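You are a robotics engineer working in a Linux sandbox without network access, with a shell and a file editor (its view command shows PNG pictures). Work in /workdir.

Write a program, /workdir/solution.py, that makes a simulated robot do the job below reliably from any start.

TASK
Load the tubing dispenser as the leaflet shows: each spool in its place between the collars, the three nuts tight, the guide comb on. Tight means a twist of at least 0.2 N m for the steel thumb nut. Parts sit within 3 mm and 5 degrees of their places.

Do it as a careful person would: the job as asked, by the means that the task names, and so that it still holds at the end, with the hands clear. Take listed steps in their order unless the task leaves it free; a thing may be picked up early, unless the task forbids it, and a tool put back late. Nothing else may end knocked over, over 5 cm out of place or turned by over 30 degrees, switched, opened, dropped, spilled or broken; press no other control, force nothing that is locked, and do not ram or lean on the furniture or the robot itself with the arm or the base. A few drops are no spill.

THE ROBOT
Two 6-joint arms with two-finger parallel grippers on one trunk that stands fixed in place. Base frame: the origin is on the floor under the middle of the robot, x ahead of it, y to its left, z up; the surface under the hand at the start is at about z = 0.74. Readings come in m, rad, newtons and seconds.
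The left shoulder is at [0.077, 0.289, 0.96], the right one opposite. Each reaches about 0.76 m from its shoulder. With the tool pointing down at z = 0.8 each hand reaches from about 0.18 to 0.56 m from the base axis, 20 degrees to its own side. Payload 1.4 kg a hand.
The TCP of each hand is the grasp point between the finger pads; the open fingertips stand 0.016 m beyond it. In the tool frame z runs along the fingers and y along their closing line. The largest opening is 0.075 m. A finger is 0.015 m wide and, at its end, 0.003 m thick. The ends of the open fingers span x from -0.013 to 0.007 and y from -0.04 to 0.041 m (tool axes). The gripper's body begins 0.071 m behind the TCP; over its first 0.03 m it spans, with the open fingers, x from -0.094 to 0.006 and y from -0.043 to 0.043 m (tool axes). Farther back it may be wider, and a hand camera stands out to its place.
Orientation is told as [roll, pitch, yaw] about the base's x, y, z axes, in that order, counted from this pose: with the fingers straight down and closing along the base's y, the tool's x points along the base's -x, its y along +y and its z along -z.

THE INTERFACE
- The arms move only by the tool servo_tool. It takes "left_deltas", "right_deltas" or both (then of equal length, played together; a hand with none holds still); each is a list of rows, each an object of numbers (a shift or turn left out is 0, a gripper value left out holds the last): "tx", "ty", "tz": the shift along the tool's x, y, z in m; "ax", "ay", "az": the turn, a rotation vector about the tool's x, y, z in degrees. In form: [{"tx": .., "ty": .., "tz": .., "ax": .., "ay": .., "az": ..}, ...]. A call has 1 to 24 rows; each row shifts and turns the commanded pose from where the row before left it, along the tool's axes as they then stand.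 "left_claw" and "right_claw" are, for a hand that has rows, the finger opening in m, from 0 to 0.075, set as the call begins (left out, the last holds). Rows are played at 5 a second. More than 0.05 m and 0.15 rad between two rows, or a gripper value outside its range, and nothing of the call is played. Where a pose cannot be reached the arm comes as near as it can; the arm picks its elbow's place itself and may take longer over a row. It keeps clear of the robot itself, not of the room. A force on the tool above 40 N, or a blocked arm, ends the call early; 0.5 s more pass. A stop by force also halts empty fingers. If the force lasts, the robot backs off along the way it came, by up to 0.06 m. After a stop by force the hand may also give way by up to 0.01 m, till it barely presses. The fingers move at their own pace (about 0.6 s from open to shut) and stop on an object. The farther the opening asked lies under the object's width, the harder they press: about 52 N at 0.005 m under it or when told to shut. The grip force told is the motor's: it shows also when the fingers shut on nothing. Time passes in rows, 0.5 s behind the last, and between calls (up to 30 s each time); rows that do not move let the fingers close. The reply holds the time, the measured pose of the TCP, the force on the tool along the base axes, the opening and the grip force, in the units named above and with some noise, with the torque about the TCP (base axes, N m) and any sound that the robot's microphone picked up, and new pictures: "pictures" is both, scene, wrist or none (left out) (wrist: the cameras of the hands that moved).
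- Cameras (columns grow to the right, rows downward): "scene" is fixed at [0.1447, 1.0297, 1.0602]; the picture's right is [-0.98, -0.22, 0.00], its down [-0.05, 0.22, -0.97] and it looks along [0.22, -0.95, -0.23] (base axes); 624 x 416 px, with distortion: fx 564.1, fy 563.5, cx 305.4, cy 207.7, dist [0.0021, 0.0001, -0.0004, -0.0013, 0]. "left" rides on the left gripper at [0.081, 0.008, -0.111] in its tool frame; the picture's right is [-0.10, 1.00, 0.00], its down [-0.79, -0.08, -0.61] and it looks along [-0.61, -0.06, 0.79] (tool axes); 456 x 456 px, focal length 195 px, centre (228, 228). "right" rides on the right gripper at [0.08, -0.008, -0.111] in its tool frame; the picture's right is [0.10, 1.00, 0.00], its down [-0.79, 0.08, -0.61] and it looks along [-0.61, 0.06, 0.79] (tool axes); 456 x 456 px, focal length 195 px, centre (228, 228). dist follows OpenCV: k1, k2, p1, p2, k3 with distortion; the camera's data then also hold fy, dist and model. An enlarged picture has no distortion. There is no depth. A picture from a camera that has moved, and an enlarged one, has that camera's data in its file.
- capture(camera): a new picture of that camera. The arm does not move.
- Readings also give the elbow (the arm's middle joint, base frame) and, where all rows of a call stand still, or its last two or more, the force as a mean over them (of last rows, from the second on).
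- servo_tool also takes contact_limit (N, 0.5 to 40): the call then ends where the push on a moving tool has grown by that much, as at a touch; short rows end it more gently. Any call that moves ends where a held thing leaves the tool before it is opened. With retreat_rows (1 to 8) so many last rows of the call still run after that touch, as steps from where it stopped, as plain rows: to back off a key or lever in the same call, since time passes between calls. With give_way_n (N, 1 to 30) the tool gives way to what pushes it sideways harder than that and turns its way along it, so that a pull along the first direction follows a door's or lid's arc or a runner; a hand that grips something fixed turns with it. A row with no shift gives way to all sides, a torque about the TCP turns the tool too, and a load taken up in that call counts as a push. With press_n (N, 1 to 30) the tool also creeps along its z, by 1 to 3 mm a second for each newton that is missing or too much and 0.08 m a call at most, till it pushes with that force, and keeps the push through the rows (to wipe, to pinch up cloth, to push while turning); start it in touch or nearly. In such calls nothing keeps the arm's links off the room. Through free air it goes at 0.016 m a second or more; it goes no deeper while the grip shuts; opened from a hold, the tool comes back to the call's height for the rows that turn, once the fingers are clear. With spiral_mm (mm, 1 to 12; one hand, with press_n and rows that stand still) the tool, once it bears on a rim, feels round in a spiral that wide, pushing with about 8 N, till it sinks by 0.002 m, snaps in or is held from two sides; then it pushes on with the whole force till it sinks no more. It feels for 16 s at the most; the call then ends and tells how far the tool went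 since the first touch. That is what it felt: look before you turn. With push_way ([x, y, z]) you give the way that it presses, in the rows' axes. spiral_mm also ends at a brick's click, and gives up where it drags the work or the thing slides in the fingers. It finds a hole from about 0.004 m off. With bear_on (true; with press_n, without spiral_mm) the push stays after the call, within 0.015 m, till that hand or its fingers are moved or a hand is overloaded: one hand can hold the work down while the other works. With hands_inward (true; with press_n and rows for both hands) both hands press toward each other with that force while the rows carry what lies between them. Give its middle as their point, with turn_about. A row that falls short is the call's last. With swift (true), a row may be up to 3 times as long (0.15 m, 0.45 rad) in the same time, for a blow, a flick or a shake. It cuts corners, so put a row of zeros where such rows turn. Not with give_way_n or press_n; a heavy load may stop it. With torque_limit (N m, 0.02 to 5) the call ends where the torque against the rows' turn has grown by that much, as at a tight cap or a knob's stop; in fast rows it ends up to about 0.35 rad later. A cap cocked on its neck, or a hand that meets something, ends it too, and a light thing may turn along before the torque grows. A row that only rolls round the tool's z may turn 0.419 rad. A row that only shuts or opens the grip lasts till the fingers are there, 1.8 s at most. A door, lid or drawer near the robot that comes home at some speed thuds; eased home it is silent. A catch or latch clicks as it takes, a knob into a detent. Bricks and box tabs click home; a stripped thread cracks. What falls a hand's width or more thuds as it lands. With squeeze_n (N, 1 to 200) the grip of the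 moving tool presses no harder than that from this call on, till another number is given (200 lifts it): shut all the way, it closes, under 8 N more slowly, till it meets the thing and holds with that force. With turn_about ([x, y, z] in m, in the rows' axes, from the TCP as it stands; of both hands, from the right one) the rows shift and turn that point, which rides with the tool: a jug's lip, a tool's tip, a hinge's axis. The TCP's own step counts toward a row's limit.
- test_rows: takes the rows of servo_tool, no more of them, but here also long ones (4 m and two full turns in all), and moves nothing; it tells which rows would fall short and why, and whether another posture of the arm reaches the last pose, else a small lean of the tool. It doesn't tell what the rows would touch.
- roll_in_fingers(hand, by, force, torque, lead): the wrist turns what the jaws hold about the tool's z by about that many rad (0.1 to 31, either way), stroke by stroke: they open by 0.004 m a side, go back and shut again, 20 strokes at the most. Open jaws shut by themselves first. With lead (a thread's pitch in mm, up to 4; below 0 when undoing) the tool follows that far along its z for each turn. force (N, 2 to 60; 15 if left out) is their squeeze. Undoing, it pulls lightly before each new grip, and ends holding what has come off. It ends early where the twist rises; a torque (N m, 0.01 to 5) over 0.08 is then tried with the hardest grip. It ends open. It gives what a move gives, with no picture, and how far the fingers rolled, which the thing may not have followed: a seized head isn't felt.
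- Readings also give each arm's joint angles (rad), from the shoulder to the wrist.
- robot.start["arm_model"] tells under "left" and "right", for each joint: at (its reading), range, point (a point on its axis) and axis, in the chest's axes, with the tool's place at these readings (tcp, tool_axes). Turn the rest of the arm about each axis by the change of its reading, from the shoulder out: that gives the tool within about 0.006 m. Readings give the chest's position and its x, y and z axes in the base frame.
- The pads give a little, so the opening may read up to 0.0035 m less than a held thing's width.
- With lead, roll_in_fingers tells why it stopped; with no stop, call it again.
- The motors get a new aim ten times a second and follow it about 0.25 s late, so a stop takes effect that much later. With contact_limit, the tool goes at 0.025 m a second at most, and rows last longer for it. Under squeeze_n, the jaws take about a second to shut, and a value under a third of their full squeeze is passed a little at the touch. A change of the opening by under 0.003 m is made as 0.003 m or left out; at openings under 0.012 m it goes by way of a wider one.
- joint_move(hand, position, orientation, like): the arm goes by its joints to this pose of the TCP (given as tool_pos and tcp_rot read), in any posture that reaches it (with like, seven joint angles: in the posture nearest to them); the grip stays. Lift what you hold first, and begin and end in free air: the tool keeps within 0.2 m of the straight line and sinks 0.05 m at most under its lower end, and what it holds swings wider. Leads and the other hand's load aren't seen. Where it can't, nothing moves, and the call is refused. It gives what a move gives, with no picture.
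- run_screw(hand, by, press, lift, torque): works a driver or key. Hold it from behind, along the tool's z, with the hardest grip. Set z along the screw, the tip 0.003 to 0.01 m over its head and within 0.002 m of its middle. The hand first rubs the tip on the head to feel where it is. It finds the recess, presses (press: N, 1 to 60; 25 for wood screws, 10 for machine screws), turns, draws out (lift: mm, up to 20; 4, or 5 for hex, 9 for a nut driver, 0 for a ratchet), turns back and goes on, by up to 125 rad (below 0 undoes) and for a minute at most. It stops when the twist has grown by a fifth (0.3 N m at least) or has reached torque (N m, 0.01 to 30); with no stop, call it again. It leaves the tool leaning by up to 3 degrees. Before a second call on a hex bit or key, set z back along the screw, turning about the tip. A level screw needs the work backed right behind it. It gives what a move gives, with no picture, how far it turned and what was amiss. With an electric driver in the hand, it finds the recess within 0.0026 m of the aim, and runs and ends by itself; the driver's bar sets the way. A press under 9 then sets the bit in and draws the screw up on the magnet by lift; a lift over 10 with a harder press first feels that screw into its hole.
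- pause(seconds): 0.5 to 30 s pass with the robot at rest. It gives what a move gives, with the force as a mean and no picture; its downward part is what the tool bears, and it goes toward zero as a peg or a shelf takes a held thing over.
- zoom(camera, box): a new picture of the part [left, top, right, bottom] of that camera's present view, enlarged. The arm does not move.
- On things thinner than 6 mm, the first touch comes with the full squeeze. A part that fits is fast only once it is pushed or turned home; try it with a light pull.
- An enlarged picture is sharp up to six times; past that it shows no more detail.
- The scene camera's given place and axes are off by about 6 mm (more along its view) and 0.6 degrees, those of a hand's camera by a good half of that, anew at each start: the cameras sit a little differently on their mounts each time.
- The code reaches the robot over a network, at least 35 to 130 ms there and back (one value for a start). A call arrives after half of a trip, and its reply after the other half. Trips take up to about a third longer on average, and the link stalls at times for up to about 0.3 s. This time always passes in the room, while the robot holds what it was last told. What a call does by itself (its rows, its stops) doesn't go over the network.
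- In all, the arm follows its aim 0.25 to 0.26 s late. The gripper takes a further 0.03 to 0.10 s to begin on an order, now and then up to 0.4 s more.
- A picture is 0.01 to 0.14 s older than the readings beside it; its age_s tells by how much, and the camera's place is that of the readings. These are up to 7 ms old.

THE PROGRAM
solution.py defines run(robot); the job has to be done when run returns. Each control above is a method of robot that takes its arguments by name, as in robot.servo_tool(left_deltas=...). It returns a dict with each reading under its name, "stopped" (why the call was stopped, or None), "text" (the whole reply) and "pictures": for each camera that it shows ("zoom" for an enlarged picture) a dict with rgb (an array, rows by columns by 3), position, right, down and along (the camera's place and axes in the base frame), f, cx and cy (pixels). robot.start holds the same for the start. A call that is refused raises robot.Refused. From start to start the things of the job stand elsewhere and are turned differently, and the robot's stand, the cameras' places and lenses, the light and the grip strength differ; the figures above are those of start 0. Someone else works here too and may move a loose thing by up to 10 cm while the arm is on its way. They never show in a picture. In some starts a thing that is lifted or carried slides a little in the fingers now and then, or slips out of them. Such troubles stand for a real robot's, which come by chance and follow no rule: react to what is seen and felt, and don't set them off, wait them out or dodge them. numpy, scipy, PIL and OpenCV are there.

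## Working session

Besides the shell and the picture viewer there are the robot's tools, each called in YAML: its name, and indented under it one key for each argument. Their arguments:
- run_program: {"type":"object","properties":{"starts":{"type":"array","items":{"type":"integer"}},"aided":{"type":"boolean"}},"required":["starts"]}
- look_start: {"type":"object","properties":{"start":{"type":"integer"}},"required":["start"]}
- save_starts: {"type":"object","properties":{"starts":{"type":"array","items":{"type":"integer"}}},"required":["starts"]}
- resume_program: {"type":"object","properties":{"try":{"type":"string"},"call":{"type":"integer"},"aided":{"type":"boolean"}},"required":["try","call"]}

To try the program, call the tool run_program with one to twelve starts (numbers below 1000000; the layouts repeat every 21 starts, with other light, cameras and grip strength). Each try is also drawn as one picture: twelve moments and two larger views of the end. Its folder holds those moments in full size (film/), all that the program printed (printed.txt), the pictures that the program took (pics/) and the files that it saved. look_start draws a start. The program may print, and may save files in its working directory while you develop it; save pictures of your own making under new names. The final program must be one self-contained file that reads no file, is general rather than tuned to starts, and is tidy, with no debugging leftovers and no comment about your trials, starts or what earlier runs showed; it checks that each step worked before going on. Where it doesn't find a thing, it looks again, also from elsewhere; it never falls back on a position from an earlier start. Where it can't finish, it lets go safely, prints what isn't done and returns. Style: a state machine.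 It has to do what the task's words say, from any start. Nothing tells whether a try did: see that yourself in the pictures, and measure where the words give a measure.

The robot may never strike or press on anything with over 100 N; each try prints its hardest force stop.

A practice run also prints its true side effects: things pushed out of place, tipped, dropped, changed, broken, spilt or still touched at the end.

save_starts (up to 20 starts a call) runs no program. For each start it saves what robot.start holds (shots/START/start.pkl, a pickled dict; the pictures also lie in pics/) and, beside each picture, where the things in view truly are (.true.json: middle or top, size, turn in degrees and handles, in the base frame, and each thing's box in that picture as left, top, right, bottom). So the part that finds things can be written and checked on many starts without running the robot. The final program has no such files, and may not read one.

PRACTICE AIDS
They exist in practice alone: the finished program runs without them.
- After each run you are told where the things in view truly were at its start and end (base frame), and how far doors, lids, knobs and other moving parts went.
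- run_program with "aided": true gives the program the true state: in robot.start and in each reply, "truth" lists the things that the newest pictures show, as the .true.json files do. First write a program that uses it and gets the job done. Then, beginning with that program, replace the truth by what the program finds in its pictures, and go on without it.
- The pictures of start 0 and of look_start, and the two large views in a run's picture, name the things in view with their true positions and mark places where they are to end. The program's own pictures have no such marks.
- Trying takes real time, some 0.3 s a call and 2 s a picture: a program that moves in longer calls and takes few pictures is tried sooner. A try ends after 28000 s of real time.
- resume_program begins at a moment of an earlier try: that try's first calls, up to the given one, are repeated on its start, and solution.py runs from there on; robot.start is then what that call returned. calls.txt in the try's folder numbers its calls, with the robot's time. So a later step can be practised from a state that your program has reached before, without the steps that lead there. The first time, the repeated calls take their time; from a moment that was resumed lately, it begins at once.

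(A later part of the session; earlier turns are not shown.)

```bash
cd /workdir; cat src/b_shapes.py; cat src/e_motion.py
```

```text
# ---------------------------------------------------------------- shapes

class Drum:
    """An upright cylinder."""

    def __init__(self, radius, low, high, x=0.0, y=0.0, ends=(True, True)):
        self.radius, self.low, self.high = radius * MM, low * MM, high * MM
        self.middle, self.ends = np.array([x, y]) * MM, ends

    def outlines(self, eye):
        lines = [circle(self.radius, z, *self.middle) for z, seen in zip((self.low, self.high), self.ends) if seen]
        away = eye[:2] - self.middle
        if length(away) > self.radius:
            for sign in (-1, 1):
                angle = np.arctan2(away[1], away[0]) + sign * np.arccos(self.radius / length(away))
                x, y = self.middle + self.radius * np.array([np.cos(angle), np.sin(angle)])
                lines.append(straight((x, y, self.low), (x, y, self.high), (np.cos(angle), np.sin(angle), 0)))
        return lines

    def hides(self, points, eye, grow):
        start, way = points[:, :2] - self.middle, eye - points
        a, b = (way[:, :2] ** 2).sum(1) + 1e-12, (start * way[:, :2]).sum(1)
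        root = np.sqrt(np.maximum(b * b - a * ((start ** 2).sum(1) - (self.radius + grow) ** 2), 0))
        caps = np.sort((np.array([self.low - grow, self.high + grow]) - points[:, 2]) / (way[:, 2] + 1e-12), 0)
        return np.maximum((-b - root) / a, caps[0]).clip(0) < np.minimum((-b + root) / a, caps[1]).clip(None, 1)

    def distance(self, points):
        sideways = np.linalg.norm(points[:, :2] - self.middle, axis=1) - self.radius
        return outside(np.stack([sideways, np.maximum(self.low - points[:, 2], points[:, 2] - self.high)], 1))


class Block:
    """A convex solid, given by its faces' outward normals and their distances from the origin."""

    def __init__(self, normals, offsets):
        scale = np.linalg.norm(normals, axis=1)
        self.normals, self.offsets = np.array(normals) / scale[:, None], np.array(offsets) * MM / scale

    def outlines(self, eye):
        return []

    def hides(self, points, eye, grow):
        rate = (eye - points) @ self.normals.T + 1e-12
        crossing = (self.offsets + grow[:, None] - points @ self.normals.T) / rate
        return np.where(rate < 0, crossing, 0).max(1).clip(0) < np.where(rate > 0, crossing, 1).min(1).clip(None, 1)

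    def distance(self, points):
        return outside(points @ self.normals.T - self.offsets)


class Box(Block):
    """A box. If its edges are rounded, only its contour is sought; a tint is the colour that ends there."""

    def __init__(self, xs, ys, zs, rounding=0.0, tint=None):
        self.limits, self.rounding, self.tint = np.array([xs, ys, zs]) * MM, rounding * MM, tint
        offsets = np.array([-xs[0], -ys[0], -zs[0], xs[1], ys[1], zs[1]])
        super().__init__(np.vstack([-np.eye(3), np.eye(3)]), offsets - 0.3 * rounding)

    def outlines(self, eye):
        lines, core = [], self.limits + (self.rounding, -self.rounding)
        for along, a, b in ((0, 1, 2), (1, 2, 0), (2, 0, 1)):
            for i, j in ((0, 0), (0, 1), (1, 0), (1, 1)):
                ends, out = np.zeros((2, 3)), np.zeros(3)
                ends[:, along], ends[:, a], ends[:, b] = core[along], core[a, i], core[b, j]
                out[a], out[b] = 2 * i - 1, 2 * j - 1
                facing = np.count_nonzero((eye - ends[0]) * out > 0)
                if facing == 1 or (facing == 2 and not self.rounding):
                    normal = np.cross(eye - ends[0], np.eye(3)[along])
                    normal *= np.sign(normal @ out) / length(normal)
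                    lines.append(straight(*ends + self.rounding * normal, out, self.tint))
        return lines


def outside(excesses):
    return np.linalg.norm(excesses.clip(0), axis=1) + excesses.max(1).clip(None, 0)


def line(points, tangents, outward, tint=None):
    """Edge samples as rows of: point, tangent, outward direction, colour that falls off outward."""
    columns = points, tangents, outward, (0, 0, 0) if tint is None else tint
    return np.hstack([np.broadcast_to(column, points.shape) for column in columns])


def circle(radius, z, x=0.0, y=0.0):
    angles = np.linspace(0, 2 * np.pi, int(16 + 1.4 * radius / MM), endpoint=False)
    outward = np.stack([np.cos(angles), np.sin(angles), 0 * angles], 1)
    return line((x, y, z) + radius * outward, np.cross(UP, outward), outward)


def straight(start, end, outward, tint=None):
    span = np.subtract(end, start)
    count = int(np.clip(length(span) / (2.5 * MM), 2, 40))
    return line(start + np.outer((np.arange(count) + 0.5) / count, span), span / length(span), outward, tint)


def lattice(*spans):
    """Points on the faces of a box whose spans are given in mm."""
    ticks = [np.linspace(low, high, int((high - low) / 8) + 2) for low, high in spans]
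    points = np.stack(np.meshgrid(*ticks), -1).reshape(-1, 3)
    return points[((points == points.min(0)) | (points == points.max(0))).any(1)] * MM


class Shape:
    """Solids and further edges (holes, printed rings), about the middle of the thing's underside.
    The first solid is the body; the edges of the underside are sought only from below."""

    def __init__(self, solids, marks=(), width=0, height=0, reach=None, weight=0.0, underside=()):
        self.solids, self.marks, self.underside, self.weight = solids, list(marks), list(underside), weight
        self.width, self.height = width * MM, height * MM
        self.round = reach is None
        self.reach = self.width / 2 if self.round else reach * MM
        if self.round:
            self.skin = np.vstack([circle(self.reach, z)[::2, :3] for z in (0, self.height / 2, self.height)])
        else:
            self.skin = lattice((-width / 2, width / 2), (-reach, reach), (0, height))

    def outlines(self, eye):
        return [edge for solid in self.solids for edge in solid.outlines(eye)] + self.marks + self.underside * int(eye[2] < 0)

    def resting(self, place, axes):
        """The pose with these axes in which a round thing rests on the level of place, with its middle over it."""
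        middle = axes[:, 2] * self.height / 2
        return frame(place - (*middle[:2], (self.skin @ axes[2]).min()), axes)


def holes(radius, height, ys=(0,)):
    return [circle(radius * MM, z * MM, 0, y * MM) for y in ys for z in (0, height)]


def collar(width, height, weight):
    return Shape([Drum(width / 2, 0.7, height - 0.7)], holes(8, height) + holes(width / 2 - 0.7, height),
                 width, height, weight=weight)


def finger_solids(opening):
    """The fingers and the gripper's body in the tool's frame."""
    half = opening / 2 / MM
    solids = [Box((-100, 14), (-70, 70), (-100, -52))]
    for s in (-1, 1):
        sides = [(0, -s, 0), (1, 0, 0.11), (-1, 0, 0.66), (0, 0, 1), (0, 0, -1)]
        solids.append(Block(sides + [(0, s, 0.09)], [-half, 7.7, 18.2, 16, 15, half + 4.3]))
        solids.append(Block(sides + [(0, s, 0.42)], [-half, 8, 18.2, -15, 60, half - 0.7]))
    return solids


def finger_skin(opening):
    """Points on the fingers in the tool's frame."""
    return np.array([(x, sign * (opening / 2 / MM + y), z) for z in np.linspace(-56, 16, 10)
                     for x in np.linspace(0.66 * z - 18.2, 7.7 - 0.11 * z, 3 + int((16 - z) / 10))
                     for y in (0, max(4.3 - 0.09 * z, -0.7 - 0.42 * z)) for sign in (-1, 1)]) * MM


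def finger_shape(opening):
    """The outline of the fingers' ends as the hand's camera sees it."""
    corners = np.array([(-31.4, 0, -20.2), (-7.9, 0, 15.65), (5.85, 0, 15.9), (5.85, 2.87, 15.9),
                        (9.3, 5.6, -15.5), (10.4, 10.9, -31.2)]) * MM + (0, opening / 2, 0)
    marks = []
    for mirror in ((1, -1, 1), (1, 1, 1)):
        for start, end, outward in zip(corners, corners[1:], ((0, -1, 0), (0, -1, 0), UP, (0, 1, 0), (0, 1, 0))):
            trim = 0.15 * (end - start)
            marks.append(straight((start + trim) * mirror, (end - trim) * mirror, np.multiply(outward, mirror), DARK))
    return Shape([], marks, reach=60)


BODY_SKIN = np.vstack([lattice((-96, 12), (-48, 48), (-105, -55)), lattice((-78, -10), (-34, 34), (-200, -105))[::2],
                       lattice((12, 66), (-10, 10), (-120, -104)),
                       transform(frame((0.081, 0, -0.11), rot((0, -38 * DEG, 0))), lattice((-15, 15), (-24, 24), (-18, 12)))])
HAND_CORE = np.array([(-44, 0, -125), (-60, 0, -80), (-20, 0, -80), (-15, 0, -40), (0, 0, -10), (25, 0, -110), (70, 0, -110)]) * MM
BLUISH, REDDISH, DARK = (-0.9, 0, 0.9), (0.9, -0.9, 0), (-0.58, -0.58, -0.58)
RODS = (88, 0, -88)
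PLATE_TOP, ROD_SHOULDER, ROD_TOP = 12, 127, 146.5
PIN_X, PIN_YS, PIN_TOP = -50, (110, -110), 23.2
TEETH = [group + offset for group in (70, 0, -70) for offset in (-13, 0, 13)]

BASE = Shape(
    [Box((-65.3, 45.6), (-129.6, 129.6), (2.7, PLATE_TOP), 2, BLUISH)]
    + [Drum(5.85, PLATE_TOP, ROD_SHOULDER - 1.5, y=y, ends=(False, True)) for y in RODS]
    + [Drum(3.8, ROD_SHOULDER - 1, ROD_TOP - 2.5, y=y, ends=(False, False)) for y in RODS]
    + [Drum(3, PLATE_TOP, PIN_TOP - 1.5, PIN_X, y, ends=(True, False)) for y in PIN_YS],
    [circle(2.95 * MM, (ROD_TOP - 0.2) * MM, 0, y * MM) for y in RODS]
    + [circle(1.9 * MM, PIN_TOP * MM, PIN_X * MM, y * MM) for y in PIN_YS], 110, ROD_TOP, reach=146)
SPOOL = Shape([Drum(26.5, 2, 34, ends=(False, False)), Drum(28, 34, 36), Drum(28, 0, 2)],
              holes(8, 36) + holes(23.5, 36) + holes(26.9, 36), 56, 36, weight=0.55)
NUT = Shape([Drum(12.5, 5, 15, ends=(False, True)), Drum(8, 1.5, 5, ends=(False, False))], [circle(4.35 * MM, 15 * MM)], 26, 15,
            weight=0.55, underside=[circle(radius * MM, z * MM) for radius, z in ((12.5, 5), (7.8, 0), (5.9, 0), (4.35, 1.6))])
BAR = Shape([Box((-13, 13), (-108, 108), (0, 12))], holes(4.7, 12, RODS), 26, 12, reach=109, weight=1.5)
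COMB = Shape([Box((-8, 8), (-120, 120), (0, 12), 0.4, REDDISH)]
             + [Box((-4, 4), (y - 2.9, y + 2.9), (11, 30), 1) for y in TEETH],
             holes(3.6, 12, PIN_YS), 16, 30, reach=121, weight=0.9)
PLATFORM_FRONT = 172
PLATFORM = Shape([Box((-200, PLATFORM_FRONT), (-445, 445), (790, 865))], reach=480)
SHAPES = {"base": BASE, "brass collar": collar(26, 12, 0.5), "spacer": collar(28, 18, 0.15),
          "white collar": collar(32, 12, 0.1), "spool": SPOOL, "nut": NUT, "bar": BAR, "comb": COMB}

# ---------------------------------------------------------------- moving an arm

class Trouble(Exception):
    """A step went wrong; the state machine decides how to go on."""


class NoWay(Trouble):
    """The arm has not moved, for want of a clear way."""


ROW_SHIFT, ROW_TURN, CALL_ROWS = 0.048, 0.145, 24
HIGHEST_HAND = TABLE + 0.29
BIAS = np.array([0, -2, -2, -1, 0, 0.5]) / 1000
FRICTION = np.array([4.4, 4.2, 9, 10.3, 8, 6.4]) / 1000
LOAD_FRICTION = np.array([0, 1.26, 0, 0, 0, 0]) / 1000
STIFFNESS = np.array([80, 80, 80, 40, 10, 10])
GRIP_POINT = np.array([1, 0, 12]) * MM


def paces(first, last, shift, turn=0.1):
    """For each row, the part of the way from first to last that is done; it begins and ends slowly."""
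    distance, angle = gap(first, last)
    count = int(np.ceil(max(distance / shift, angle / turn))) + 2
    pace = np.minimum(np.minimum(np.arange(count) + 1.0, np.arange(count, 0, -1) - 0.5) / 2.5, 1) ** 1.5
    return np.cumsum(pace) / pace.sum()


class Arm(ArmModel):
    """Moves a hand to true poses. The aim, the joint angles commanded, leads by the lag of friction and load."""

    def __init__(self, robot, belief, name):
        super().__init__(belief, name)
        self.robot = robot
        self.begin_at(robot.start)
        picture = robot.start["pictures"][name]
        self.lens = picture["f"], np.array([picture["cx"], picture["cy"]]), len(picture["rgb"])
        self.fingers.settle(self.world(), [0.5 * MM] * 3 + [0.2 * DEG] * 3, self)

    def begin_at(self, reply):
        """At the start, and after a stop of either arm, the commanded pose is the measured one."""
        self.read(reply)
        self.aim, self.command = self.q, forward(self.q, self.side)[0]

    def load(self):
        return next((thing for thing in self.belief.members
                     if getattr(thing, "holder", None) is self and thing is not self.fingers), None)

    def play(self, aims, opening=None, **options):
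        """Takes the aim through these joint angles, in one row each unless that is too far."""
        path = [self.aim]
        for goal in np.clip(aims, LOWEST + (0, 0, 0.3, 0, 0, 0), HIGHEST):
            distance, angle = gap(forward(path[-1], self.side)[0], forward(goal, self.side)[0])
            path += list(np.linspace(path[-1], goal, int(1.05 * max(distance / ROW_SHIFT, angle / ROW_TURN)) + 2)[1:])
        if opening is not None:
            options[self.name + "_claw"] = float(np.clip(opening, 0, 0.075))
        for first in range(1, len(path), CALL_ROWS):
            self.send(path[first:first + CALL_ROWS], options)

    def send(self, aims, options):
        """One call. The rows are rounded as the robot rounds them, so that the commanded pose stays known."""
        rows, command = [], self.command
        for aim in aims:
            step = inverse(command) @ forward(aim, self.side)[0]
            shift, turn = step[:3, 3].round(4), (rotvec(step) / DEG).round(2)
            command = command @ frame(shift, rot(turn * DEG))
            rows.append(dict(zip(("tx", "ty", "tz", "ax", "ay", "az"), [*shift.tolist(), *turn.tolist()])))
        self.read(self.robot.servo_tool(**{self.name + "_deltas": rows}, **options))
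        self.aim, self.command = aims[-1], command
        if self.reply["stopped"]:
            for member in self.belief.members:
                if isinstance(member, Arm):
                    member.begin_at(self.reply)
            raise Trouble(f"the {self.name} arm was {self.reply['stopped']}")
        if "out of reach" in self.reply["text"]:
            self.regain()

    def regain(self):
        """Commands the pose that the hand has, since a row that fell short leaves the commanded one unknown."""
        self.aim = self.q + self.lags(self.q)[0]
        self.command = forward(self.aim, self.side)[0]
        self.read(self.robot.joint_move(hand=self.name, position=self.command[:3, 3].tolist(),
                                        orientation=angles_of(self.command).tolist(), like=np.insert(self.aim, 2, 0).tolist()))
        REC.note("   PRINT regained", (self.aim - self.q) / MM)

    def grip(self, opening, **options):
        self.play([self.aim], opening, **options)

    def lags(self, q):
        """How far the aim must lead the joints to hold them here, and how much more to move them."""
        pose, points, axes = forward(q, self.side)
        weight = self.load().shape.weight if self.load() else 0.0
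        return (BIAS + weight * np.cross(axes, pose[:3, 3] - points)[:, 2] / STIFFNESS,
                FRICTION + LOAD_FRICTION * np.abs(gravity_torques(q, self.side)))

    def twist(self):
        """The torque with which the hand turns what it holds clockwise, as seen from above."""
        return self.reply[self.name + "_moment"][2]

    def follow(self, poses, wait=0, **options):
        """Takes the hand through the poses, after so many rows of waiting."""
        q, way, travel = self.q.copy(), self.way.copy(), np.zeros(6)
        bias, friction = self.lags(q)
        pull = np.clip((self.aim - q - bias) / friction, -1.3, 1.3)
        aims = [self.aim] * wait
        for pose in poses:
            step = self.solve(pose, way)[0] - q
            step *= np.abs(step) > 0.0005
            travel = np.where(step * travel < 0, 0, travel) + step
            way, q, pull = np.clip(way + step / 0.003, -1, 1), q + step, np.where(step, np.sign(step), pull)
            bias, friction = self.lags(q)
            aims.append(q + bias + pull * friction)
        self.play(aims, **options)
        REC.notes.append((REC.n(), self.name, q.copy(), self.q.copy(), self.aim.copy(), pull.copy(), travel.copy(), True, bias, friction, self.opening, REC.load(self), REC.state))
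        moved = np.abs(travel) > 0.008
        self.way[moved] = pull[moved]

    def move(self, goal, shift=0.03, **options):
        start = self.hand()
        self.follow([between(start, goal, part) for part in paces(start, goal, shift)], **options)

    def sink(self, depth, **options):
        """Lowers the aim as it is, so that each joint goes on against the same friction."""
        aimed = forward(self.aim, self.side)[0]
        self.play([backward(lifted(aimed, -depth * part), self.side)[0]
                   for part in paces(aimed, lifted(aimed, depth), 0.007)], **options)

    def land(self, goal, points, within):
        """Comes down on goal, and does so again while these points of the hand miss their places sideways."""
        allowance = np.zeros(3)
        for tolerance in (*within * 1.15 ** np.arange(7), 5 * MM):
            self.move(shifted(goal, allowance), shift=0.01)
            misses = transform(goal, points) - transform(self.hand(), points)
            REC.note("   land", misses[:, :2].ravel() / MM, "high", -misses[:, 2] / MM)
            if (np.linalg.norm(misses[:, :2], axis=1).max() < tolerance
                    and np.abs(misses[:, 2]).max() < 2 * MM + tolerance / 2):
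                return
            if np.abs(misses).max() > 0.016:
                break
            allowance = np.clip(allowance + 0.35 * misses.mean(0), -4 * MM, 4 * MM)
            self.move(lifted(goal, 0.012), shift=0.012)
        raise Trouble(f"the {self.name} hand does not get to its goal")

    def route(self, *stops):
        """Poses on a way through these stops on which the joints turn evenly."""
        poses = []
        for first, last in zip(stops, stops[1:]):
            start, end = (backward(pose, self.side)[0] for pose in (first, last))
            poses += [forward(start + part * (end - start), self.side)[0] for part in paces(first, last, 0.036)]
        return poses

    def above(self, hand):
        """The poses within reach among some that lie above this one and nearer to the shoulder, or behind it."""
        inward = -arm_plane(self.bearing(hand[:3, 3]))[0]
        poses = [shifted(hand, back * inward + up * UP) for back in (0, 0.04, 0.09, 0.16) for up in (0.02, 0.06, 0.11, 0.18)]
        poses.append(shifted(hand, -0.04 * hand[:3, 2]))
        return [pose for pose in poses if pose[2, 3] < HIGHEST_HAND and self.solve(pose)[1] > 5 * MM]

    def look(self, points=None):
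        """A picture; it is taken anew if the arm has crept on since its last reading."""
        picture = self.picture(points)
        if length(picture["position"] - (forward(self.q, self.side)[0] @ CAMERA_MOUNTS[self.name])[:3, 3]) > 2 * MM:
            REC.note("   crept")
            self.read(self.robot.pause(seconds=0.8))
            picture = self.picture(points)
        return View(self, picture)

    def picture(self, points, margin=10):
        """What the hand's camera shows; given points, enlarged to a square round them."""
        if points is None:
            return self.robot.capture(camera=self.name)["pictures"][self.name]
        focal, centre, size = self.lens
        local = transform(inverse(self.camera()), points)
        pixels = (centre + focal * local[:, :2] / local[:, 2:].clip(0.02)).clip(0, size)
        side = int(np.clip(np.ptp(pixels, axis=0).max() + 2 * margin, size / 6, size))
        left, top = (int(value) for value in np.clip((pixels.min(0) + pixels.max(0) - side) / 2, 0, size - side))
        return self.robot.zoom(camera=self.name, box=[left, top, left + side, top + side])["pictures"]["zoom"]

    def gaze(self, target, distance, yaw, tilt):
        """The hand's pose that puts the target this far off in the part of the picture clear of the fingers."""
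        axes = hand_axes(yaw, tilt)
        sight = np.array([-0.13, 0, 0.99])
        return frame(target - axes @ (distance * sight + CAMERA_MOUNTS[self.name][:3, 3]), axes)

    def sees(self, hand, points):
        """Whether most of these points are in sight from this pose of the hand, past the robot's platform."""
        eye = (hand @ inverse(self.fingers.pose) @ self.mount())[:3, 3]
        return PLATFORM.solids[0].hides(points, eye, np.zeros(len(points))).mean() < 0.3

    def bearing(self, place):
        return np.arctan2(place[1] - self.side * SHOULDER[1], place[0] - SHOULDER[0])
```

```bash
cd /workdir; cat src/a_geometry.py | sed -n 1,180p; cat dev/x_drop.py dev/x.py dev/x2.py; cat dev/rec.py
```

```text
"""Loads the tubing dispenser as its leaflet shows.

The arms are soft and their readings are degrees off, so all fine work is steered by the hand
cameras: one Kalman filter holds the errors of both arms and the poses of all things, and is
corrected by fitting the things' edges to each picture. A state machine takes the leaflet's
steps one by one, and checks each before it goes on.
"""
import collections
import contextlib
import functools
import itertools

import cv2
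import numpy as np

MM = 0.001
DEG = np.pi / 180
UP = np.array([0.0, 0.0, 1.0])
TABLE = 0.74


# ---------------------------------------------------------------- frames (4 x 4 matrices)

def rot(vector):
    return cv2.Rodrigues(np.array(vector, float))[0]


def rotvec(matrix):
    return cv2.Rodrigues(np.ascontiguousarray(matrix[:3, :3]))[0].ravel()


def frame(place=(0, 0, 0), axes=np.eye(3)):
    pose = np.eye(4)
    pose[:3, :3], pose[:3, 3] = axes, place
    return pose


def standing(x, y, z, yaw=0.0):
    return frame((x, y, z), rot(UP * yaw))


def inverse(pose):
    return frame(-pose[:3, 3] @ pose[:3, :3], pose[:3, :3].T)


def transform(pose, points):
    return np.asarray(points) @ pose[:3, :3].T + pose[:3, 3]


def shifted(pose, shift):
    return frame(pose[:3, 3] + shift, pose[:3, :3])


def lifted(pose, height):
    return shifted(pose, UP * height)


def turned(pose, vector, about):
    turn = rot(vector)
    return frame(about + turn @ (pose[:3, 3] - about), turn @ pose[:3, :3])


def between(first, last, part):
    turn = rotvec(first[:3, :3].T @ last[:3, :3])
    return frame(first[:3, 3] + part * (last[:3, 3] - first[:3, 3]), first[:3, :3] @ rot(part * turn))


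def gap(first, last):
    """Distance and angle between two poses."""
    return length(last[:3, 3] - first[:3, 3]), length(rotvec(first[:3, :3].T @ last[:3, :3]))


def length(vector):
    return float(np.linalg.norm(vector))


def wrap(angle, period=2 * np.pi):
    return (angle + period / 2) % period - period / 2


def yaw_of(pose):
    return np.arctan2(-pose[0, 1], pose[1, 1])


def lean_of(pose):
    return np.arccos(np.clip(pose[2, 2], -1, 1))


def angles_of(hand):
    """Roll, pitch and yaw of a hand, as the robot tells them."""
    turn = hand[:3, :3] @ hand_axes(0, 0)
    return np.array([np.arctan2(turn[2, 1], turn[2, 2]), -np.arcsin(turn[2, 0]), np.arctan2(turn[1, 0], turn[0, 0])])


def hand_axes(yaw, tilt):
    """Tool axes with a level closing line and the fingers tilted from straight down toward yaw."""
    return rot(UP * yaw) @ rot((0, -tilt, 0)) @ np.diag([-1.0, 1.0, -1.0])


def twists(points, axes):
    """Velocity at the origin and spin (6 x n) of unit turns about these axes through these points."""
    return np.concatenate([np.cross(points, axes), axes], axis=-1).T


def free_twists(pose, axes):
    """Twists of the shifts along, and the turns about, these axes at the origin of pose."""
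    return np.hstack([np.vstack([axes, np.zeros((3, 3))]), twists(pose[:3, 3], axes.T)])


# ---------------------------------------------------------------- kinematics of one arm

SHOULDER = np.array([0.06, 0.3, 0.96])
SHOULDER_OUT, UPPER_ARM, FOREARM, WRIST, ELBOW_BEND = 0.02, 0.264, 0.2522, 0.0741, 0.2402
WRIST_TO_TCP, WRIST_MOTOR = np.array([0.0439, 0.0, 0.1662]), 0.056
LOWEST = np.array([-2.583, -1.536, 0.035, -1.536, 0.035, -2.059])
HIGHEST = np.array([3.019, 2.059, 3.054, 1.536, 3.107, 2.059])
LINK_WEIGHTS = np.array([13.7, 9.8, 4.4, 3.9, 5.9])


def arm_plane(azimuth):
    cos, sin = np.cos(azimuth), np.sin(azimuth)
    return np.array([cos, sin, 0.0]), np.array([-sin, cos, 0.0])


def forward(q, side):
    """Tool pose, and a point on and the direction of each joint's axis; side is 1 on the left."""
    out, across = arm_plane(-side * q[0])

    def ray(angle):
        return np.sin(angle) * out + np.cos(angle) * UP

    root = SHOULDER * (1, side, 1)
    shoulder = root + SHOULDER_OUT * out
    elbow = shoulder + UPPER_ARM * ray(q[1])
    knuckle = elbow + FOREARM * ray(q[1] + q[2] - ELBOW_BEND)
    pitch = q[1] + q[2] + q[3]
    wrist = knuckle + WRIST * ray(pitch)
    swing = side * ray(pitch - np.pi / 2)
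    axes = (rot(swing * (q[4] - np.pi / 2)) @ np.stack([-side * swing, across, ray(pitch)], 1)
            @ rot(-side * q[5] * UP))
    return (frame(wrist + axes @ WRIST_TO_TCP, axes),
            np.array([root, shoulder, elbow, knuckle, wrist, wrist]),
            np.array([-side * UP, across, across, across, swing, -side * axes[:, 2]]))


def backward(pose, side):
    """Joint angles for a tool pose, and how much farther the arm could stretch."""
    axes = pose[:3, :3]
    wrist = pose[:3, 3] - axes @ WRIST_TO_TCP - SHOULDER * (1, side, 1)
    azimuth = np.arctan2(wrist[1], wrist[0])
    out, across = arm_plane(azimuth)
    pitch = np.arctan2(axes[:, 2] @ out, axes[2, 2]) % (2 * np.pi)
    along, normal = np.sin(pitch) * out + np.cos(pitch) * UP, np.sin(pitch) * UP - np.cos(pitch) * out
    swing = np.arcsin(np.clip(axes[:, 2] @ across, -1, 1))
    far, high = wrist @ out - SHOULDER_OUT - WRIST * np.sin(pitch), wrist[2] - WRIST * np.cos(pitch)
    span = np.hypot(far, high)
    bend = np.arccos(np.clip((span ** 2 - UPPER_ARM ** 2 - FOREARM ** 2) / (2 * UPPER_ARM * FOREARM), -1, 1))
    raised = np.arctan2(far, high) - np.arctan2(FOREARM * np.sin(bend), UPPER_ARM + FOREARM * np.cos(bend))
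    roll = (rot(normal * swing) @ np.stack([-normal, across, along], 1)).T @ axes
    q = np.array([-side * azimuth, raised, bend + ELBOW_BEND, pitch - raised - bend - ELBOW_BEND,
                  np.pi / 2 + side * swing, -side * np.arctan2(roll[1, 0], roll[0, 0])])
    return q, UPPER_ARM + FOREARM - span


def skeleton(hand, side):
    """Points along the links of the arm, and in the motor that stands out from its wrist."""
    _, (_, shoulder, elbow, knuckle, wrist, _), axes = forward(backward(hand, side)[0], side)
    motor = wrist + WRIST_MOTOR * side * axes[4]
    links = (shoulder, elbow, 8), (elbow, knuckle, 9), (knuckle, wrist, 4), (knuckle, motor, 4), (wrist, motor, 3)
    return np.vstack([np.linspace(*link)[1:] for link in links])


def gravity_torques(q, side):
    pose, points, axes = forward(q, side)
    centres = np.vstack([(points[1:4] + points[2:5]) / 2, points[4] + np.outer([0.02, 0.075], pose[:3, 2])])
    levers = centres[None] - points[:, None]
    torques = levers[..., 0] * axes[:, 1:2] - levers[..., 1] * axes[:, :1]
    return (np.triu(torques, -1) * LINK_WEIGHTS).sum(1)


def HOOK(job):
    B=job.bench; P=job.planner; rng=np.random.default_rng(int(abs(REC.start['left_tool_pos'][0])*1e5))
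    while job.state.__name__!='choose': job.state=job.step()
    data=[]
    order=[16,17,18,0,1,6,7,12,13,3,4]
    def shoot(arm,hand,kind):
        if not B.go_to(arm,hand): return
        view=arm.look(); k=REC.n(); B.observe(view,*B.known()[:1])
        others=[o for o in B.obstacles() if o is not B.base]; shape=SHAPES[kind]
        ps=[B.grounded(view,p,shape) for p in odd_places(view,shape,others)]
        ps=[p for p in ps if B.may_be_at(kind,p)][:5]; zs=[]
        for p in ps: arm.look(transform(p,2.4*shape.skin)); zs.append((REC.n(),p))
        data.append((k,arm.name,kind,zs,_dump(job)))
    for i in order:
        kind=STEPS[i][0]; parts=[p for p in B.known() if p.kind==kind]
        opts=[(s,p) for p in parts for s in [best(P.stations(p,p.world()))] if s]
        if not opts: continue
        src,part=max(opts,key=lambda o:o[0].merit)
        job.placed=[None]*i; job.candidates=lambda:[part]; job.plan=Plan(part,src,src,'aside'); arm=src.arm
        old=STEPS[i]; STEPS[i]=(old[0],part.colour,old[2])
        try:
            job.approach(); job.pick()
            p=np.array([rng.uniform(0.3,0.45),B.base.place()[1]+rng.uniform(-0.1,0.1),TABLE+0.2]); 
            goal=frame(p,hand_axes(arm.bearing(p),25*DEG))
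            stops=B.way(arm,arm.hand(),goal,arm.opening,part,inverse(part.world())@arm.hand())
            if stops is None: stops=[arm.hand(),lifted(arm.hand(),0.1)]
            r=arm.route(*stops); k=max(2,int(len(r)*rng.uniform(0.25,0.6)))
            arm.follow(r[:k]); at=part.place(); part.settle(part.world()); part.known=False
            arm.follow(r[k:k+4],opening=min(arm.opening+0.02,0.075))
            REC.note('DROPPED',kind,at*1000)
            for hand in B.outlooks(arm,np.array([*at[:2],TABLE]))[:1]: shoot(arm,hand,kind)
        except Trouble as t:
            print(kind,t); part.known=False; part.holder=None; arm.grip(0.06); arm.move(lifted(arm.hand(),0.05))
        STEPS[i]=old; del job.candidates; job.placed=[]; job.plan=None
        if i in (18,13,4):
            for a in B.arms:
                for n in (0,1,3,5): shoot(a,B.lookout(a,n),kind)
    _pk.dump(data,open('drops.pkl','wb'))
    job.state=None
_dump0=_dump
def _dump(job):
    c=job.__dict__.pop('candidates',None); r=_dump0(job)
    if c: job.candidates=c
    return r
MOST_TROUBLES=5
Thing.fallen=False; Shape.underside=[]
STOP=lambda job: len(job.placed)>=19 or (job.state.__name__=='choose' and job.plan and job.plan.part.fallen and job.plan.part in job.placed)

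# ---- dev recorder
import pickle as _pk, traceback as _tb, time as _time, os as _os, sys as _sys, base64 as _b64, zlib as _zl, io as _io
np.set_printoptions(precision=1,suppress=True,linewidth=220)
class Rec:
    def __init__(s,robot):
        s._r=robot; s.start=robot.start; s.Refused=robot.Refused; s.log=[('start',{},s._strip(robot.start))]; s.notes=[]; s.truth=robot.start.get('truth'); s.lines=[]; s.base=0; s.fits=[]; s.chk={}; s.state=""
    def n(s): return s.base+len(s.log)-1
    def note(s,*a):
        s.lines.append('[%d] '%s.n()+' '.join(('%.2f'%x if isinstance(x,float) else str(x)) for x in a))
    def load(s,arm): p=arm.load(); return p and p.kind
    def _strip(s,r):
        r=dict(r); r.pop('arm_model',None)
        if 'pictures' in r: r['pictures']={k:{a:b for a,b in p.items() if a!='rgb'} for k,p in r['pictures'].items()}
        return r
    def __getattr__(s,n):
        if n.startswith('__'): raise AttributeError(n)
        f=getattr(s._r,n)
        def g(**kw):
            try: r=f(**kw)
            except s.Refused as e:
                s.log.append((n,kw,str(e))); s.note('REFUSED',str(e)); raise
            s.log.append((n,kw,s._strip(r)))
            if r.get('truth'): s.truth=r['truth']
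            if r.get('stopped'): s.note('STOPPED',r['stopped'])
            for l in r.get('text','').split('\n'):
                if 'sound' in l or 'heard' in l: s.note('SOUND',l)
            return r
        return g
_fit=View.fit
def _fit2(self,things,others,sought=()):
    r=_fit(self,things,others,sought)
    if hasattr(self,'last'):
        e,h=self.last; REC.fits.append((REC.n(),e.pixels.astype(np.float16),(h>0.4)))
    if sought: REC.note('   fit',' '.join('%s %.2f/%d'%(t.kind,*r[t]) for t in r if t in sought),'|',' '.join('%s %.2f/%d'%(t.kind[:5],*r[t]) for t in r if t not in sought and r[t][1] and r[t][0]<0.42))
    return r
View.fit=_fit2
class _P(_pk.Pickler):
    def persistent_id(s,o):
        if o is REC: return 'robot'
        if isinstance(o,Shape):
            for k,v in SHAPES.items(): 
                if v is o: return 'shape:'+k
        if o is PLATFORM: return 'class:PLATFORM'
        if isinstance(o,type) and globals().get(o.__name__) is o: return 'class:'+o.__name__
class _U(_pk.Unpickler):
    def persistent_load(s,p):
        return REC if p=='robot' else SHAPES[p[6:]] if p.startswith('shape:') else globals()[p[6:]]
def _dump(job):
    st=job.state; job.state=st.__name__; keep=[a.reply for a in job.bench.arms]
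    for a in job.bench.arms: a.reply=REC._strip(a.reply)
    f=_io.BytesIO(); _P(f).dump(job); job.state=st
    for a,k in zip(job.bench.arms,keep): a.reply=k
    return _zl.compress(f.getvalue())
def print(*a):
    REC.note('PRINT',*a); __builtins__['print'](*a) if isinstance(__builtins__,dict) else __builtins__.print(*a)
RESUME=None; STOP=lambda job: False; HOOK=None
def run(robot):
    global REC
    REC=Rec(robot); t0=_time.time(); job=None
    try:
        if RESUME:
            REC.base=RESUME[0]; job=_U(_io.BytesIO(_zl.decompress(_b64.b64decode(RESUME[1])))).load(); job.state=getattr(job,job.state)
        else: job=Job(REC)
        REC.job=job
        if HOOK: HOOK(job)
        while job.state is not None and not STOP(job):
            nm=REC.state=job.state.__name__; p=job.plan
            REC.note('==',nm,len(job.placed),*((p.part.kind,p.arm.name,'tilt %.0f'%(180-lean_of(p.grasp.hand)/DEG),'merit %.2f'%p.merit,p.aim,(p.goal.pose[:2,3]*100) if p.aim!='seat' else '','lean %.0f'%(lean_of(p.goal.pose)/DEG),p.grasp.hand[1,3]*1000) if nm=='approach' else ()))
            if nm in ('choose','tighten','carry','start_nut','recover','gauge_nut','approach'): REC.chk[REC.n()]=(nm,len(job.placed),_dump(job))
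            job.state=job.step() if hasattr(job,'step') else job.state()
        if job.state is not None: REC.chk[REC.n()]=(job.state.__name__,len(job.placed),_dump(job))
    except Exception: print(_tb.format_exc()[-700:])
    _pk.dump((REC.log,REC.notes),open('log.pkl','wb')); _pk.dump((REC.base,REC.fits),open('fits.pkl','wb')); _pk.dump(REC.chk,open('chk.pkl','wb')); open('notes.txt','w').write('\n'.join(REC.lines)+'\n')
    print('placed',len(job.placed) if job else 0,'tight',len(job.tight),'calls',REC.n(),'real %.0f s'%(_time.time()-t0))
```

```bash
cd /workdir; cat dev/ed.py; cat src/d_vision2.py
```

```text
def sub(p,*pairs):
    p='/workdir/src/'+p; s=open(p).read()
    for a,b in zip(pairs[::2],pairs[1::2]):
        if isinstance(a,tuple):
            i=s.index(a[0]); j=s.index(a[1],i) if a[1] else len(s); s=s[:i]+b+s[j:]
        else:
            assert s.count(a)==1,(a,s.count(a)); s=s.replace(a,b)
    open(p,'w').write(s)
# ---------------------------------------------------------------- finding things anywhere on the table

AREA, FARTHEST_SIGHT = np.array([(0.1, -0.62), (0.86, 0.72)]), 0.46
TRAY_FLOOR, TRAY_RIM, TABLE_CELL = TABLE + 4 * MM, TABLE + 10 * MM, 5 * MM
SPOOL_HUES = {"red": (-5, 15), "orange": (23, 12), "yellow": (52, 17), "green": (130, 40), "blue": (222, 35)}


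def ramp(value, zero, one):
    return np.clip((value - zero) / (one - zero), 0, 1)


def hue_saturation_value(rgb):
    return np.moveaxis(cv2.cvtColor(np.atleast_3d(rgb).astype(np.float32), cv2.COLOR_RGB2HSV), 2, 0)


def likeness(rgb, kind):
    """How well each pixel has the colour of the upper face of this kind of thing, from 0 to 1."""
    hue, saturation, value = hue_saturation_value(rgb)

    def near(wanted, within):
        return ramp(np.abs(wrap(hue - wanted, 360)), within + 8, within)

    if kind == "base":
        return near(218, 25) * ramp(saturation, 0.15, 0.28)
    if kind == "comb":
        return near(0, 10) * ramp(saturation, 0.4, 0.55)
    if kind == "brass collar":
        return near(52, 14) * ramp(saturation, 0.25, 0.45)
    if kind == "table":
        return near(30, 12) * ramp(saturation, 0.08, 0.14) * ramp(saturation, 0.55, 0.48) * ramp(value, 50, 70)
    if kind == "spacer":
        return ramp(value, 115, 85) * ramp(saturation, 0.55, 0.35)
    return ramp(saturation, 0.22, 0.12) * (ramp(value, 60, 100) if kind in ("nut", "bar") else ramp(value, 150, 190))


def cells(size):
    xs, ys = (np.arange(low, high, size) for low, high in AREA.T)
    return np.stack(np.meshgrid(xs, ys, indexing="ij"), -1)


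def from_above(view, z, size):
    """The picture as seen from above on the level z: colours, which cells it shows, and their places."""
    places = cells(size)
    camera = view.arm.camera()
    local = (np.dstack([places, np.full(places.shape[:2], z)]) - camera[:3, 3]) @ camera[:3, :3]
    pixels = view.centre + view.f * local[..., :2] / local[..., 2:].clip(0.01)
    coarse = np.dstack(np.meshgrid(*(np.arange(2, side, 4.0) for side in view.rgb.shape[1::-1])))
    rays = np.dstack([(coarse - view.centre) / view.f, np.ones(coarse.shape[:2])]).reshape(-1, 3)
    clear = view.shows(transform(camera, 0.2 * rays), coarse.reshape(-1, 2), []).reshape(coarse.shape[:2])
    clear = cv2.erode(clear.astype(np.float32), np.ones((3, 3)), borderType=cv2.BORDER_CONSTANT, borderValue=0)
    shown = (sample(clear, pixels / 4 - 0.5) > 0.5) & (local[..., 2] > 0.03) & (local[..., 2] < view.f * 3.2 * MM)
    return sample(view.rgb, pixels), shown, places


def peaks(merit, least, apart):
    tops = np.argwhere((merit > least) & (merit >= cv2.dilate(merit, np.ones((apart, apart)))))
    return sorted(map(tuple, tops), key=lambda cell: -merit[cell])[:10]


def round_candidates(view, kind):
    """Merits and poses of places that show the upper face of a round thing of this kind."""
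    shape, size = SHAPES[kind], 1.25 * MM
    rgb, shown, places = from_above(view, TRAY_FLOOR + shape.height, size)
    half = int(shape.reach / size) + 6
    across, down = np.meshgrid(*[np.arange(-half, half + 1.0) * size] * 2)
    radii, twice = np.hypot(across, down), 2 * np.arctan2(down, across)
    bore = 4.2 * MM if kind == "nut" else 7.6 * MM

    def mean_over(image, weights):
        return cv2.filter2D(image.astype(np.float32), -1, weights.astype(np.float32)) / np.abs(weights).sum()

    field = edge_field(*gradients(rgb)) * shown[..., None]
    rim = np.exp(-0.5 * ((radii - shape.reach) / size) ** 2)
    roundness = (mean_over(field[..., 0], rim * np.cos(twice)) + mean_over(field[..., 1], rim * np.sin(twice)))
    colour = likeness(rgb, kind) * shown
    face = mean_over(colour, (radii > bore + 1.5 * MM) & (radii < min(shape.reach - 1.5 * MM, 21 * MM)))
    around = mean_over(colour, (radii > shape.reach + 2 * MM) & (radii < shape.reach + 5 * MM))
    merit = roundness * np.clip(face - 0.5 * around, 0, 1)
    merit *= np.linalg.norm(places - view.arm.camera()[:2, 3], axis=2) < FARTHEST_SIGHT
    return [(merit[cell], standing(*places[cell], TRAY_FLOOR)) for cell in peaks(merit, 0.12, half)]


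def long_candidates(view, kind):
    """Merits and poses of places that show a long thing of this kind."""
    box, size = SHAPES[kind].solids[0].limits, 2.5 * MM
    rgb, shown, _ = from_above(view, TABLE + box[2, 1], size)
    alike = likeness(rgb, kind)
    votes = ((alike - (likeness(rgb, "table") if kind == "base" else 1 - alike)) * shown).astype(np.float32)
    inner = tuple(int(span / size) | 1 for span in np.ptp(box[1::-1], axis=1))
    outer = tuple(span + 8 for span in inner)
    side, found, distinct = int(np.hypot(*votes.shape)), [], []
    for yaw in np.arange(-90, 90, 2.0):
        warp = cv2.getRotationMatrix2D((votes.shape[1] / 2, votes.shape[0] / 2), -yaw, 1)
        warp[:, 2] += (side - np.array(votes.shape[::-1])) / 2
        upright = cv2.warpAffine(votes, warp, (side, side))
        inside, whole = (cv2.boxFilter(upright, -1, extent, normalize=False) for extent in (inner, outer))
        merit = 0.65 * inside / np.prod(inner) - 0.35 * (whole - inside) / (np.prod(outer) - np.prod(inner))
        for cell in peaks(merit, 0.4, 15):
            column, row = cv2.invertAffineTransform(warp) @ (*cell[::-1], 1)
            middle = standing(*(AREA[0] + size * np.array([row, column])), TABLE, yaw * DEG)
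            found.append((merit[cell], middle @ frame((-box[0].mean(), 0, 0))))
    for merit, pose in sorted(found, key=lambda each: -each[0]):
        if all(gap(pose, other)[0] > 0.05 for _, other in distinct):
            distinct.append((merit, pose))
    return distinct[:3]


def odd_places(view, thing, others):
    """Places where something of a thing's size, and none of the others, stands out from the ground.
    Those that have its colour and are near its last place come first."""
    size, level = 2.5 * MM, TABLE + 0.7 * thing.shape.height
    rgb, shown, places = from_above(view, level, size)
    points, side = np.insert(places[shown], 2, level, axis=1), int(thing.shape.width / size) | 1
    shown[shown] = view.shows(points, view.project(points)[0], others)
    shown &= np.linalg.norm(places - view.arm.camera()[:2, 3], axis=2) < FARTHEST_SIGHT
    contrast = ramp(np.linalg.norm(rgb.astype(float) - cv2.medianBlur(rgb, 3 * side), axis=2), 15, 50)
    merit = cv2.GaussianBlur(contrast * (0.6 + 0.4 * likeness(rgb, thing.kind)) * shown, (0, 0), side / 3)
    merit *= np.exp(-np.linalg.norm(places - thing.place()[:2], axis=2) / 0.4)
    return [np.array([*places[cell], TABLE]) for cell in peaks(merit, 0.1, side)]


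def likely_lies(view, thing, place, others):
    """The poses of a round thing near this place on the table, or on something there, whose edges lie best on the picture's."""
    shape, sight = thing.shape, view.arm.camera()[:3, 3] - place
    ticks, levels = np.linspace(-1, 1, 25) * shape.reach, np.linspace(0, max(shape.height, 0.024), 3)
    shifts = np.array([(x, y, 0) + sight * level / sight[2] for x, y, level in itertools.product(ticks, ticks, levels)])
    field = cv2.GaussianBlur(view.field, (0, 0), 0.045 * shape.reach * view.f / length(sight))

    def rated(lean, heading):
        thing.pose = shape.resting(place, rot(UP * heading) @ rot((0, lean, 0)))
        edges = Edges(view, [thing], others)
        if len(edges.rows) < 20:
            return 0.0, thing.pose
        pixels = edges.pixels + (shifts @ edges.slopes.reshape(-1, 3).T).reshape(len(shifts), -1, 2)
        merits = edges.evenly(np.einsum("gni,ni->gn", sample(field, pixels), doubled(edges.normals)))
        return merits.max(), shifted(thing.pose, shifts[merits.argmax()])

    leans = np.array([0, 14, 28, 48, 90] + [152, 166, 180] * bool(shape.underside)) * DEG
    lies = [max((rated(lean, heading) for heading in np.linspace(0, 2 * np.pi, int(26 * np.sin(lean)) + 1, endpoint=False)),
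                key=lambda lie: lie[0]) for lean in leans]
    return [pose for _, pose in sorted(lies, key=lambda lie: -lie[0])[:4]]


def top_is_plain(view, nut, others):
    """Whether what shows of a nut's upper face is of one shade, as its underside is not."""
    points = transform(nut.world(), np.vstack([circle(radius * MM, NUT.height)[:, :3] for radius in range(6, 11)]))
    pixels = view.project(points)[0]
    pixels = pixels[view.shows(points, pixels, others, [nut], np.zeros(len(points), int))]
    return len(pixels) < 20 or np.ptp(np.percentile(sample(view.rgb, pixels).mean(2), (3, 97))) < 30


def all_round_score(view, thing, others):
    """How well the picture shows a round thing's edges on all sides; edge-on, its circles tell nothing."""
    edges, eye = Edges(view, [thing], others), transform(inverse(thing.world()), view.arm.camera()[:3, 3])
    if len(edges.rows) < 20 or abs(eye[2]) < 0.15 * length(eye) or (thing.kind == "nut" and not top_is_plain(view, thing, others)):
        return 0.0
    misses, clearness = edges.match(1.5)
    return edges.evenly(np.sqrt(clearness) * (np.abs(misses) < 1.3 * edges.noise()))


def bare_table(view):
    """For each cell of the table, whether the view shows it empty."""
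    rgb, shown, _ = from_above(view, TABLE, TABLE_CELL)
    return (likeness(rgb, "table") > 0.5) & shown


def floor_under(view, pose, shape):
    """The level of what a round thing stands on, the table or a tray, as it shows in front of the thing."""
    around = circle(shape.reach + 5 * MM, 0)[:, :3]
    in_front = transform(pose, around[around @ transform(inverse(pose), view.arm.camera()[:3, 3]) > 0])
    bare = likeness(sample(view.rgb, view.project(in_front)[0]), "table")
    return TABLE if bare.mean() > 0.85 else TRAY_FLOOR


def along_sight(view, pose, level):
    """The pose on this level that looks the same in the view."""
    sight = pose[:3, 3] - view.arm.camera()[:3, 3]
    return shifted(pose, sight * (level - pose[2, 3]) / sight[2])


def spool_colour(view, spool, others):
    """The colour of the tubing on a spool, else that of the ring on its flange; None if too little of them shows."""
    toward = transform(inverse(spool.world()), view.arm.camera()[:3, 3])
    angles, heights = np.meshgrid(np.arctan2(toward[1], toward[0]) + np.linspace(-0.9, 0.9, 9), np.linspace(6, 30, 7))
    tubing = np.dstack([26.7 * np.cos(angles), 26.7 * np.sin(angles), heights]).reshape(-1, 3) * MM
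    for points in (transform(spool.world(), each) for each in (tubing, circle(25.2 * MM, SPOOL.height)[:, :3])):
        pixels = view.project(points)[0]
        pixels = pixels[view.shows(points, pixels, others, [spool], np.zeros(len(points), int))]
        if len(pixels) >= 16:
            hue, saturation, value = hue_saturation_value(sample(view.rgb, pixels))
            shares = {name: np.mean((np.abs(wrap(hue - wanted, 360)) < within) & (saturation > 0.25))
                      for name, (wanted, within) in SPOOL_HUES.items()}
            shares["black"] = np.mean((saturation < 0.25) & (value < 110))
            if max(shares.values()) > 0.6:
                return max(shares, key=shares.get)
    return None


def bar_holes_show(view, pose):
    """Whether two of the three holes of a bar at this pose stand out from its face."""
    holes_and_face = [sample(view.rgb, view.project(transform(pose, [(0, (y + beside) * MM, BAR.height) for y in RODS]))[0])
                      for beside in (0, 11, -11)]
    hole, *face = np.array(holes_and_face, float).mean(axis=(2, 3))
    return np.count_nonzero(hole < 0.85 * np.min(face, axis=0)) >= 2
```

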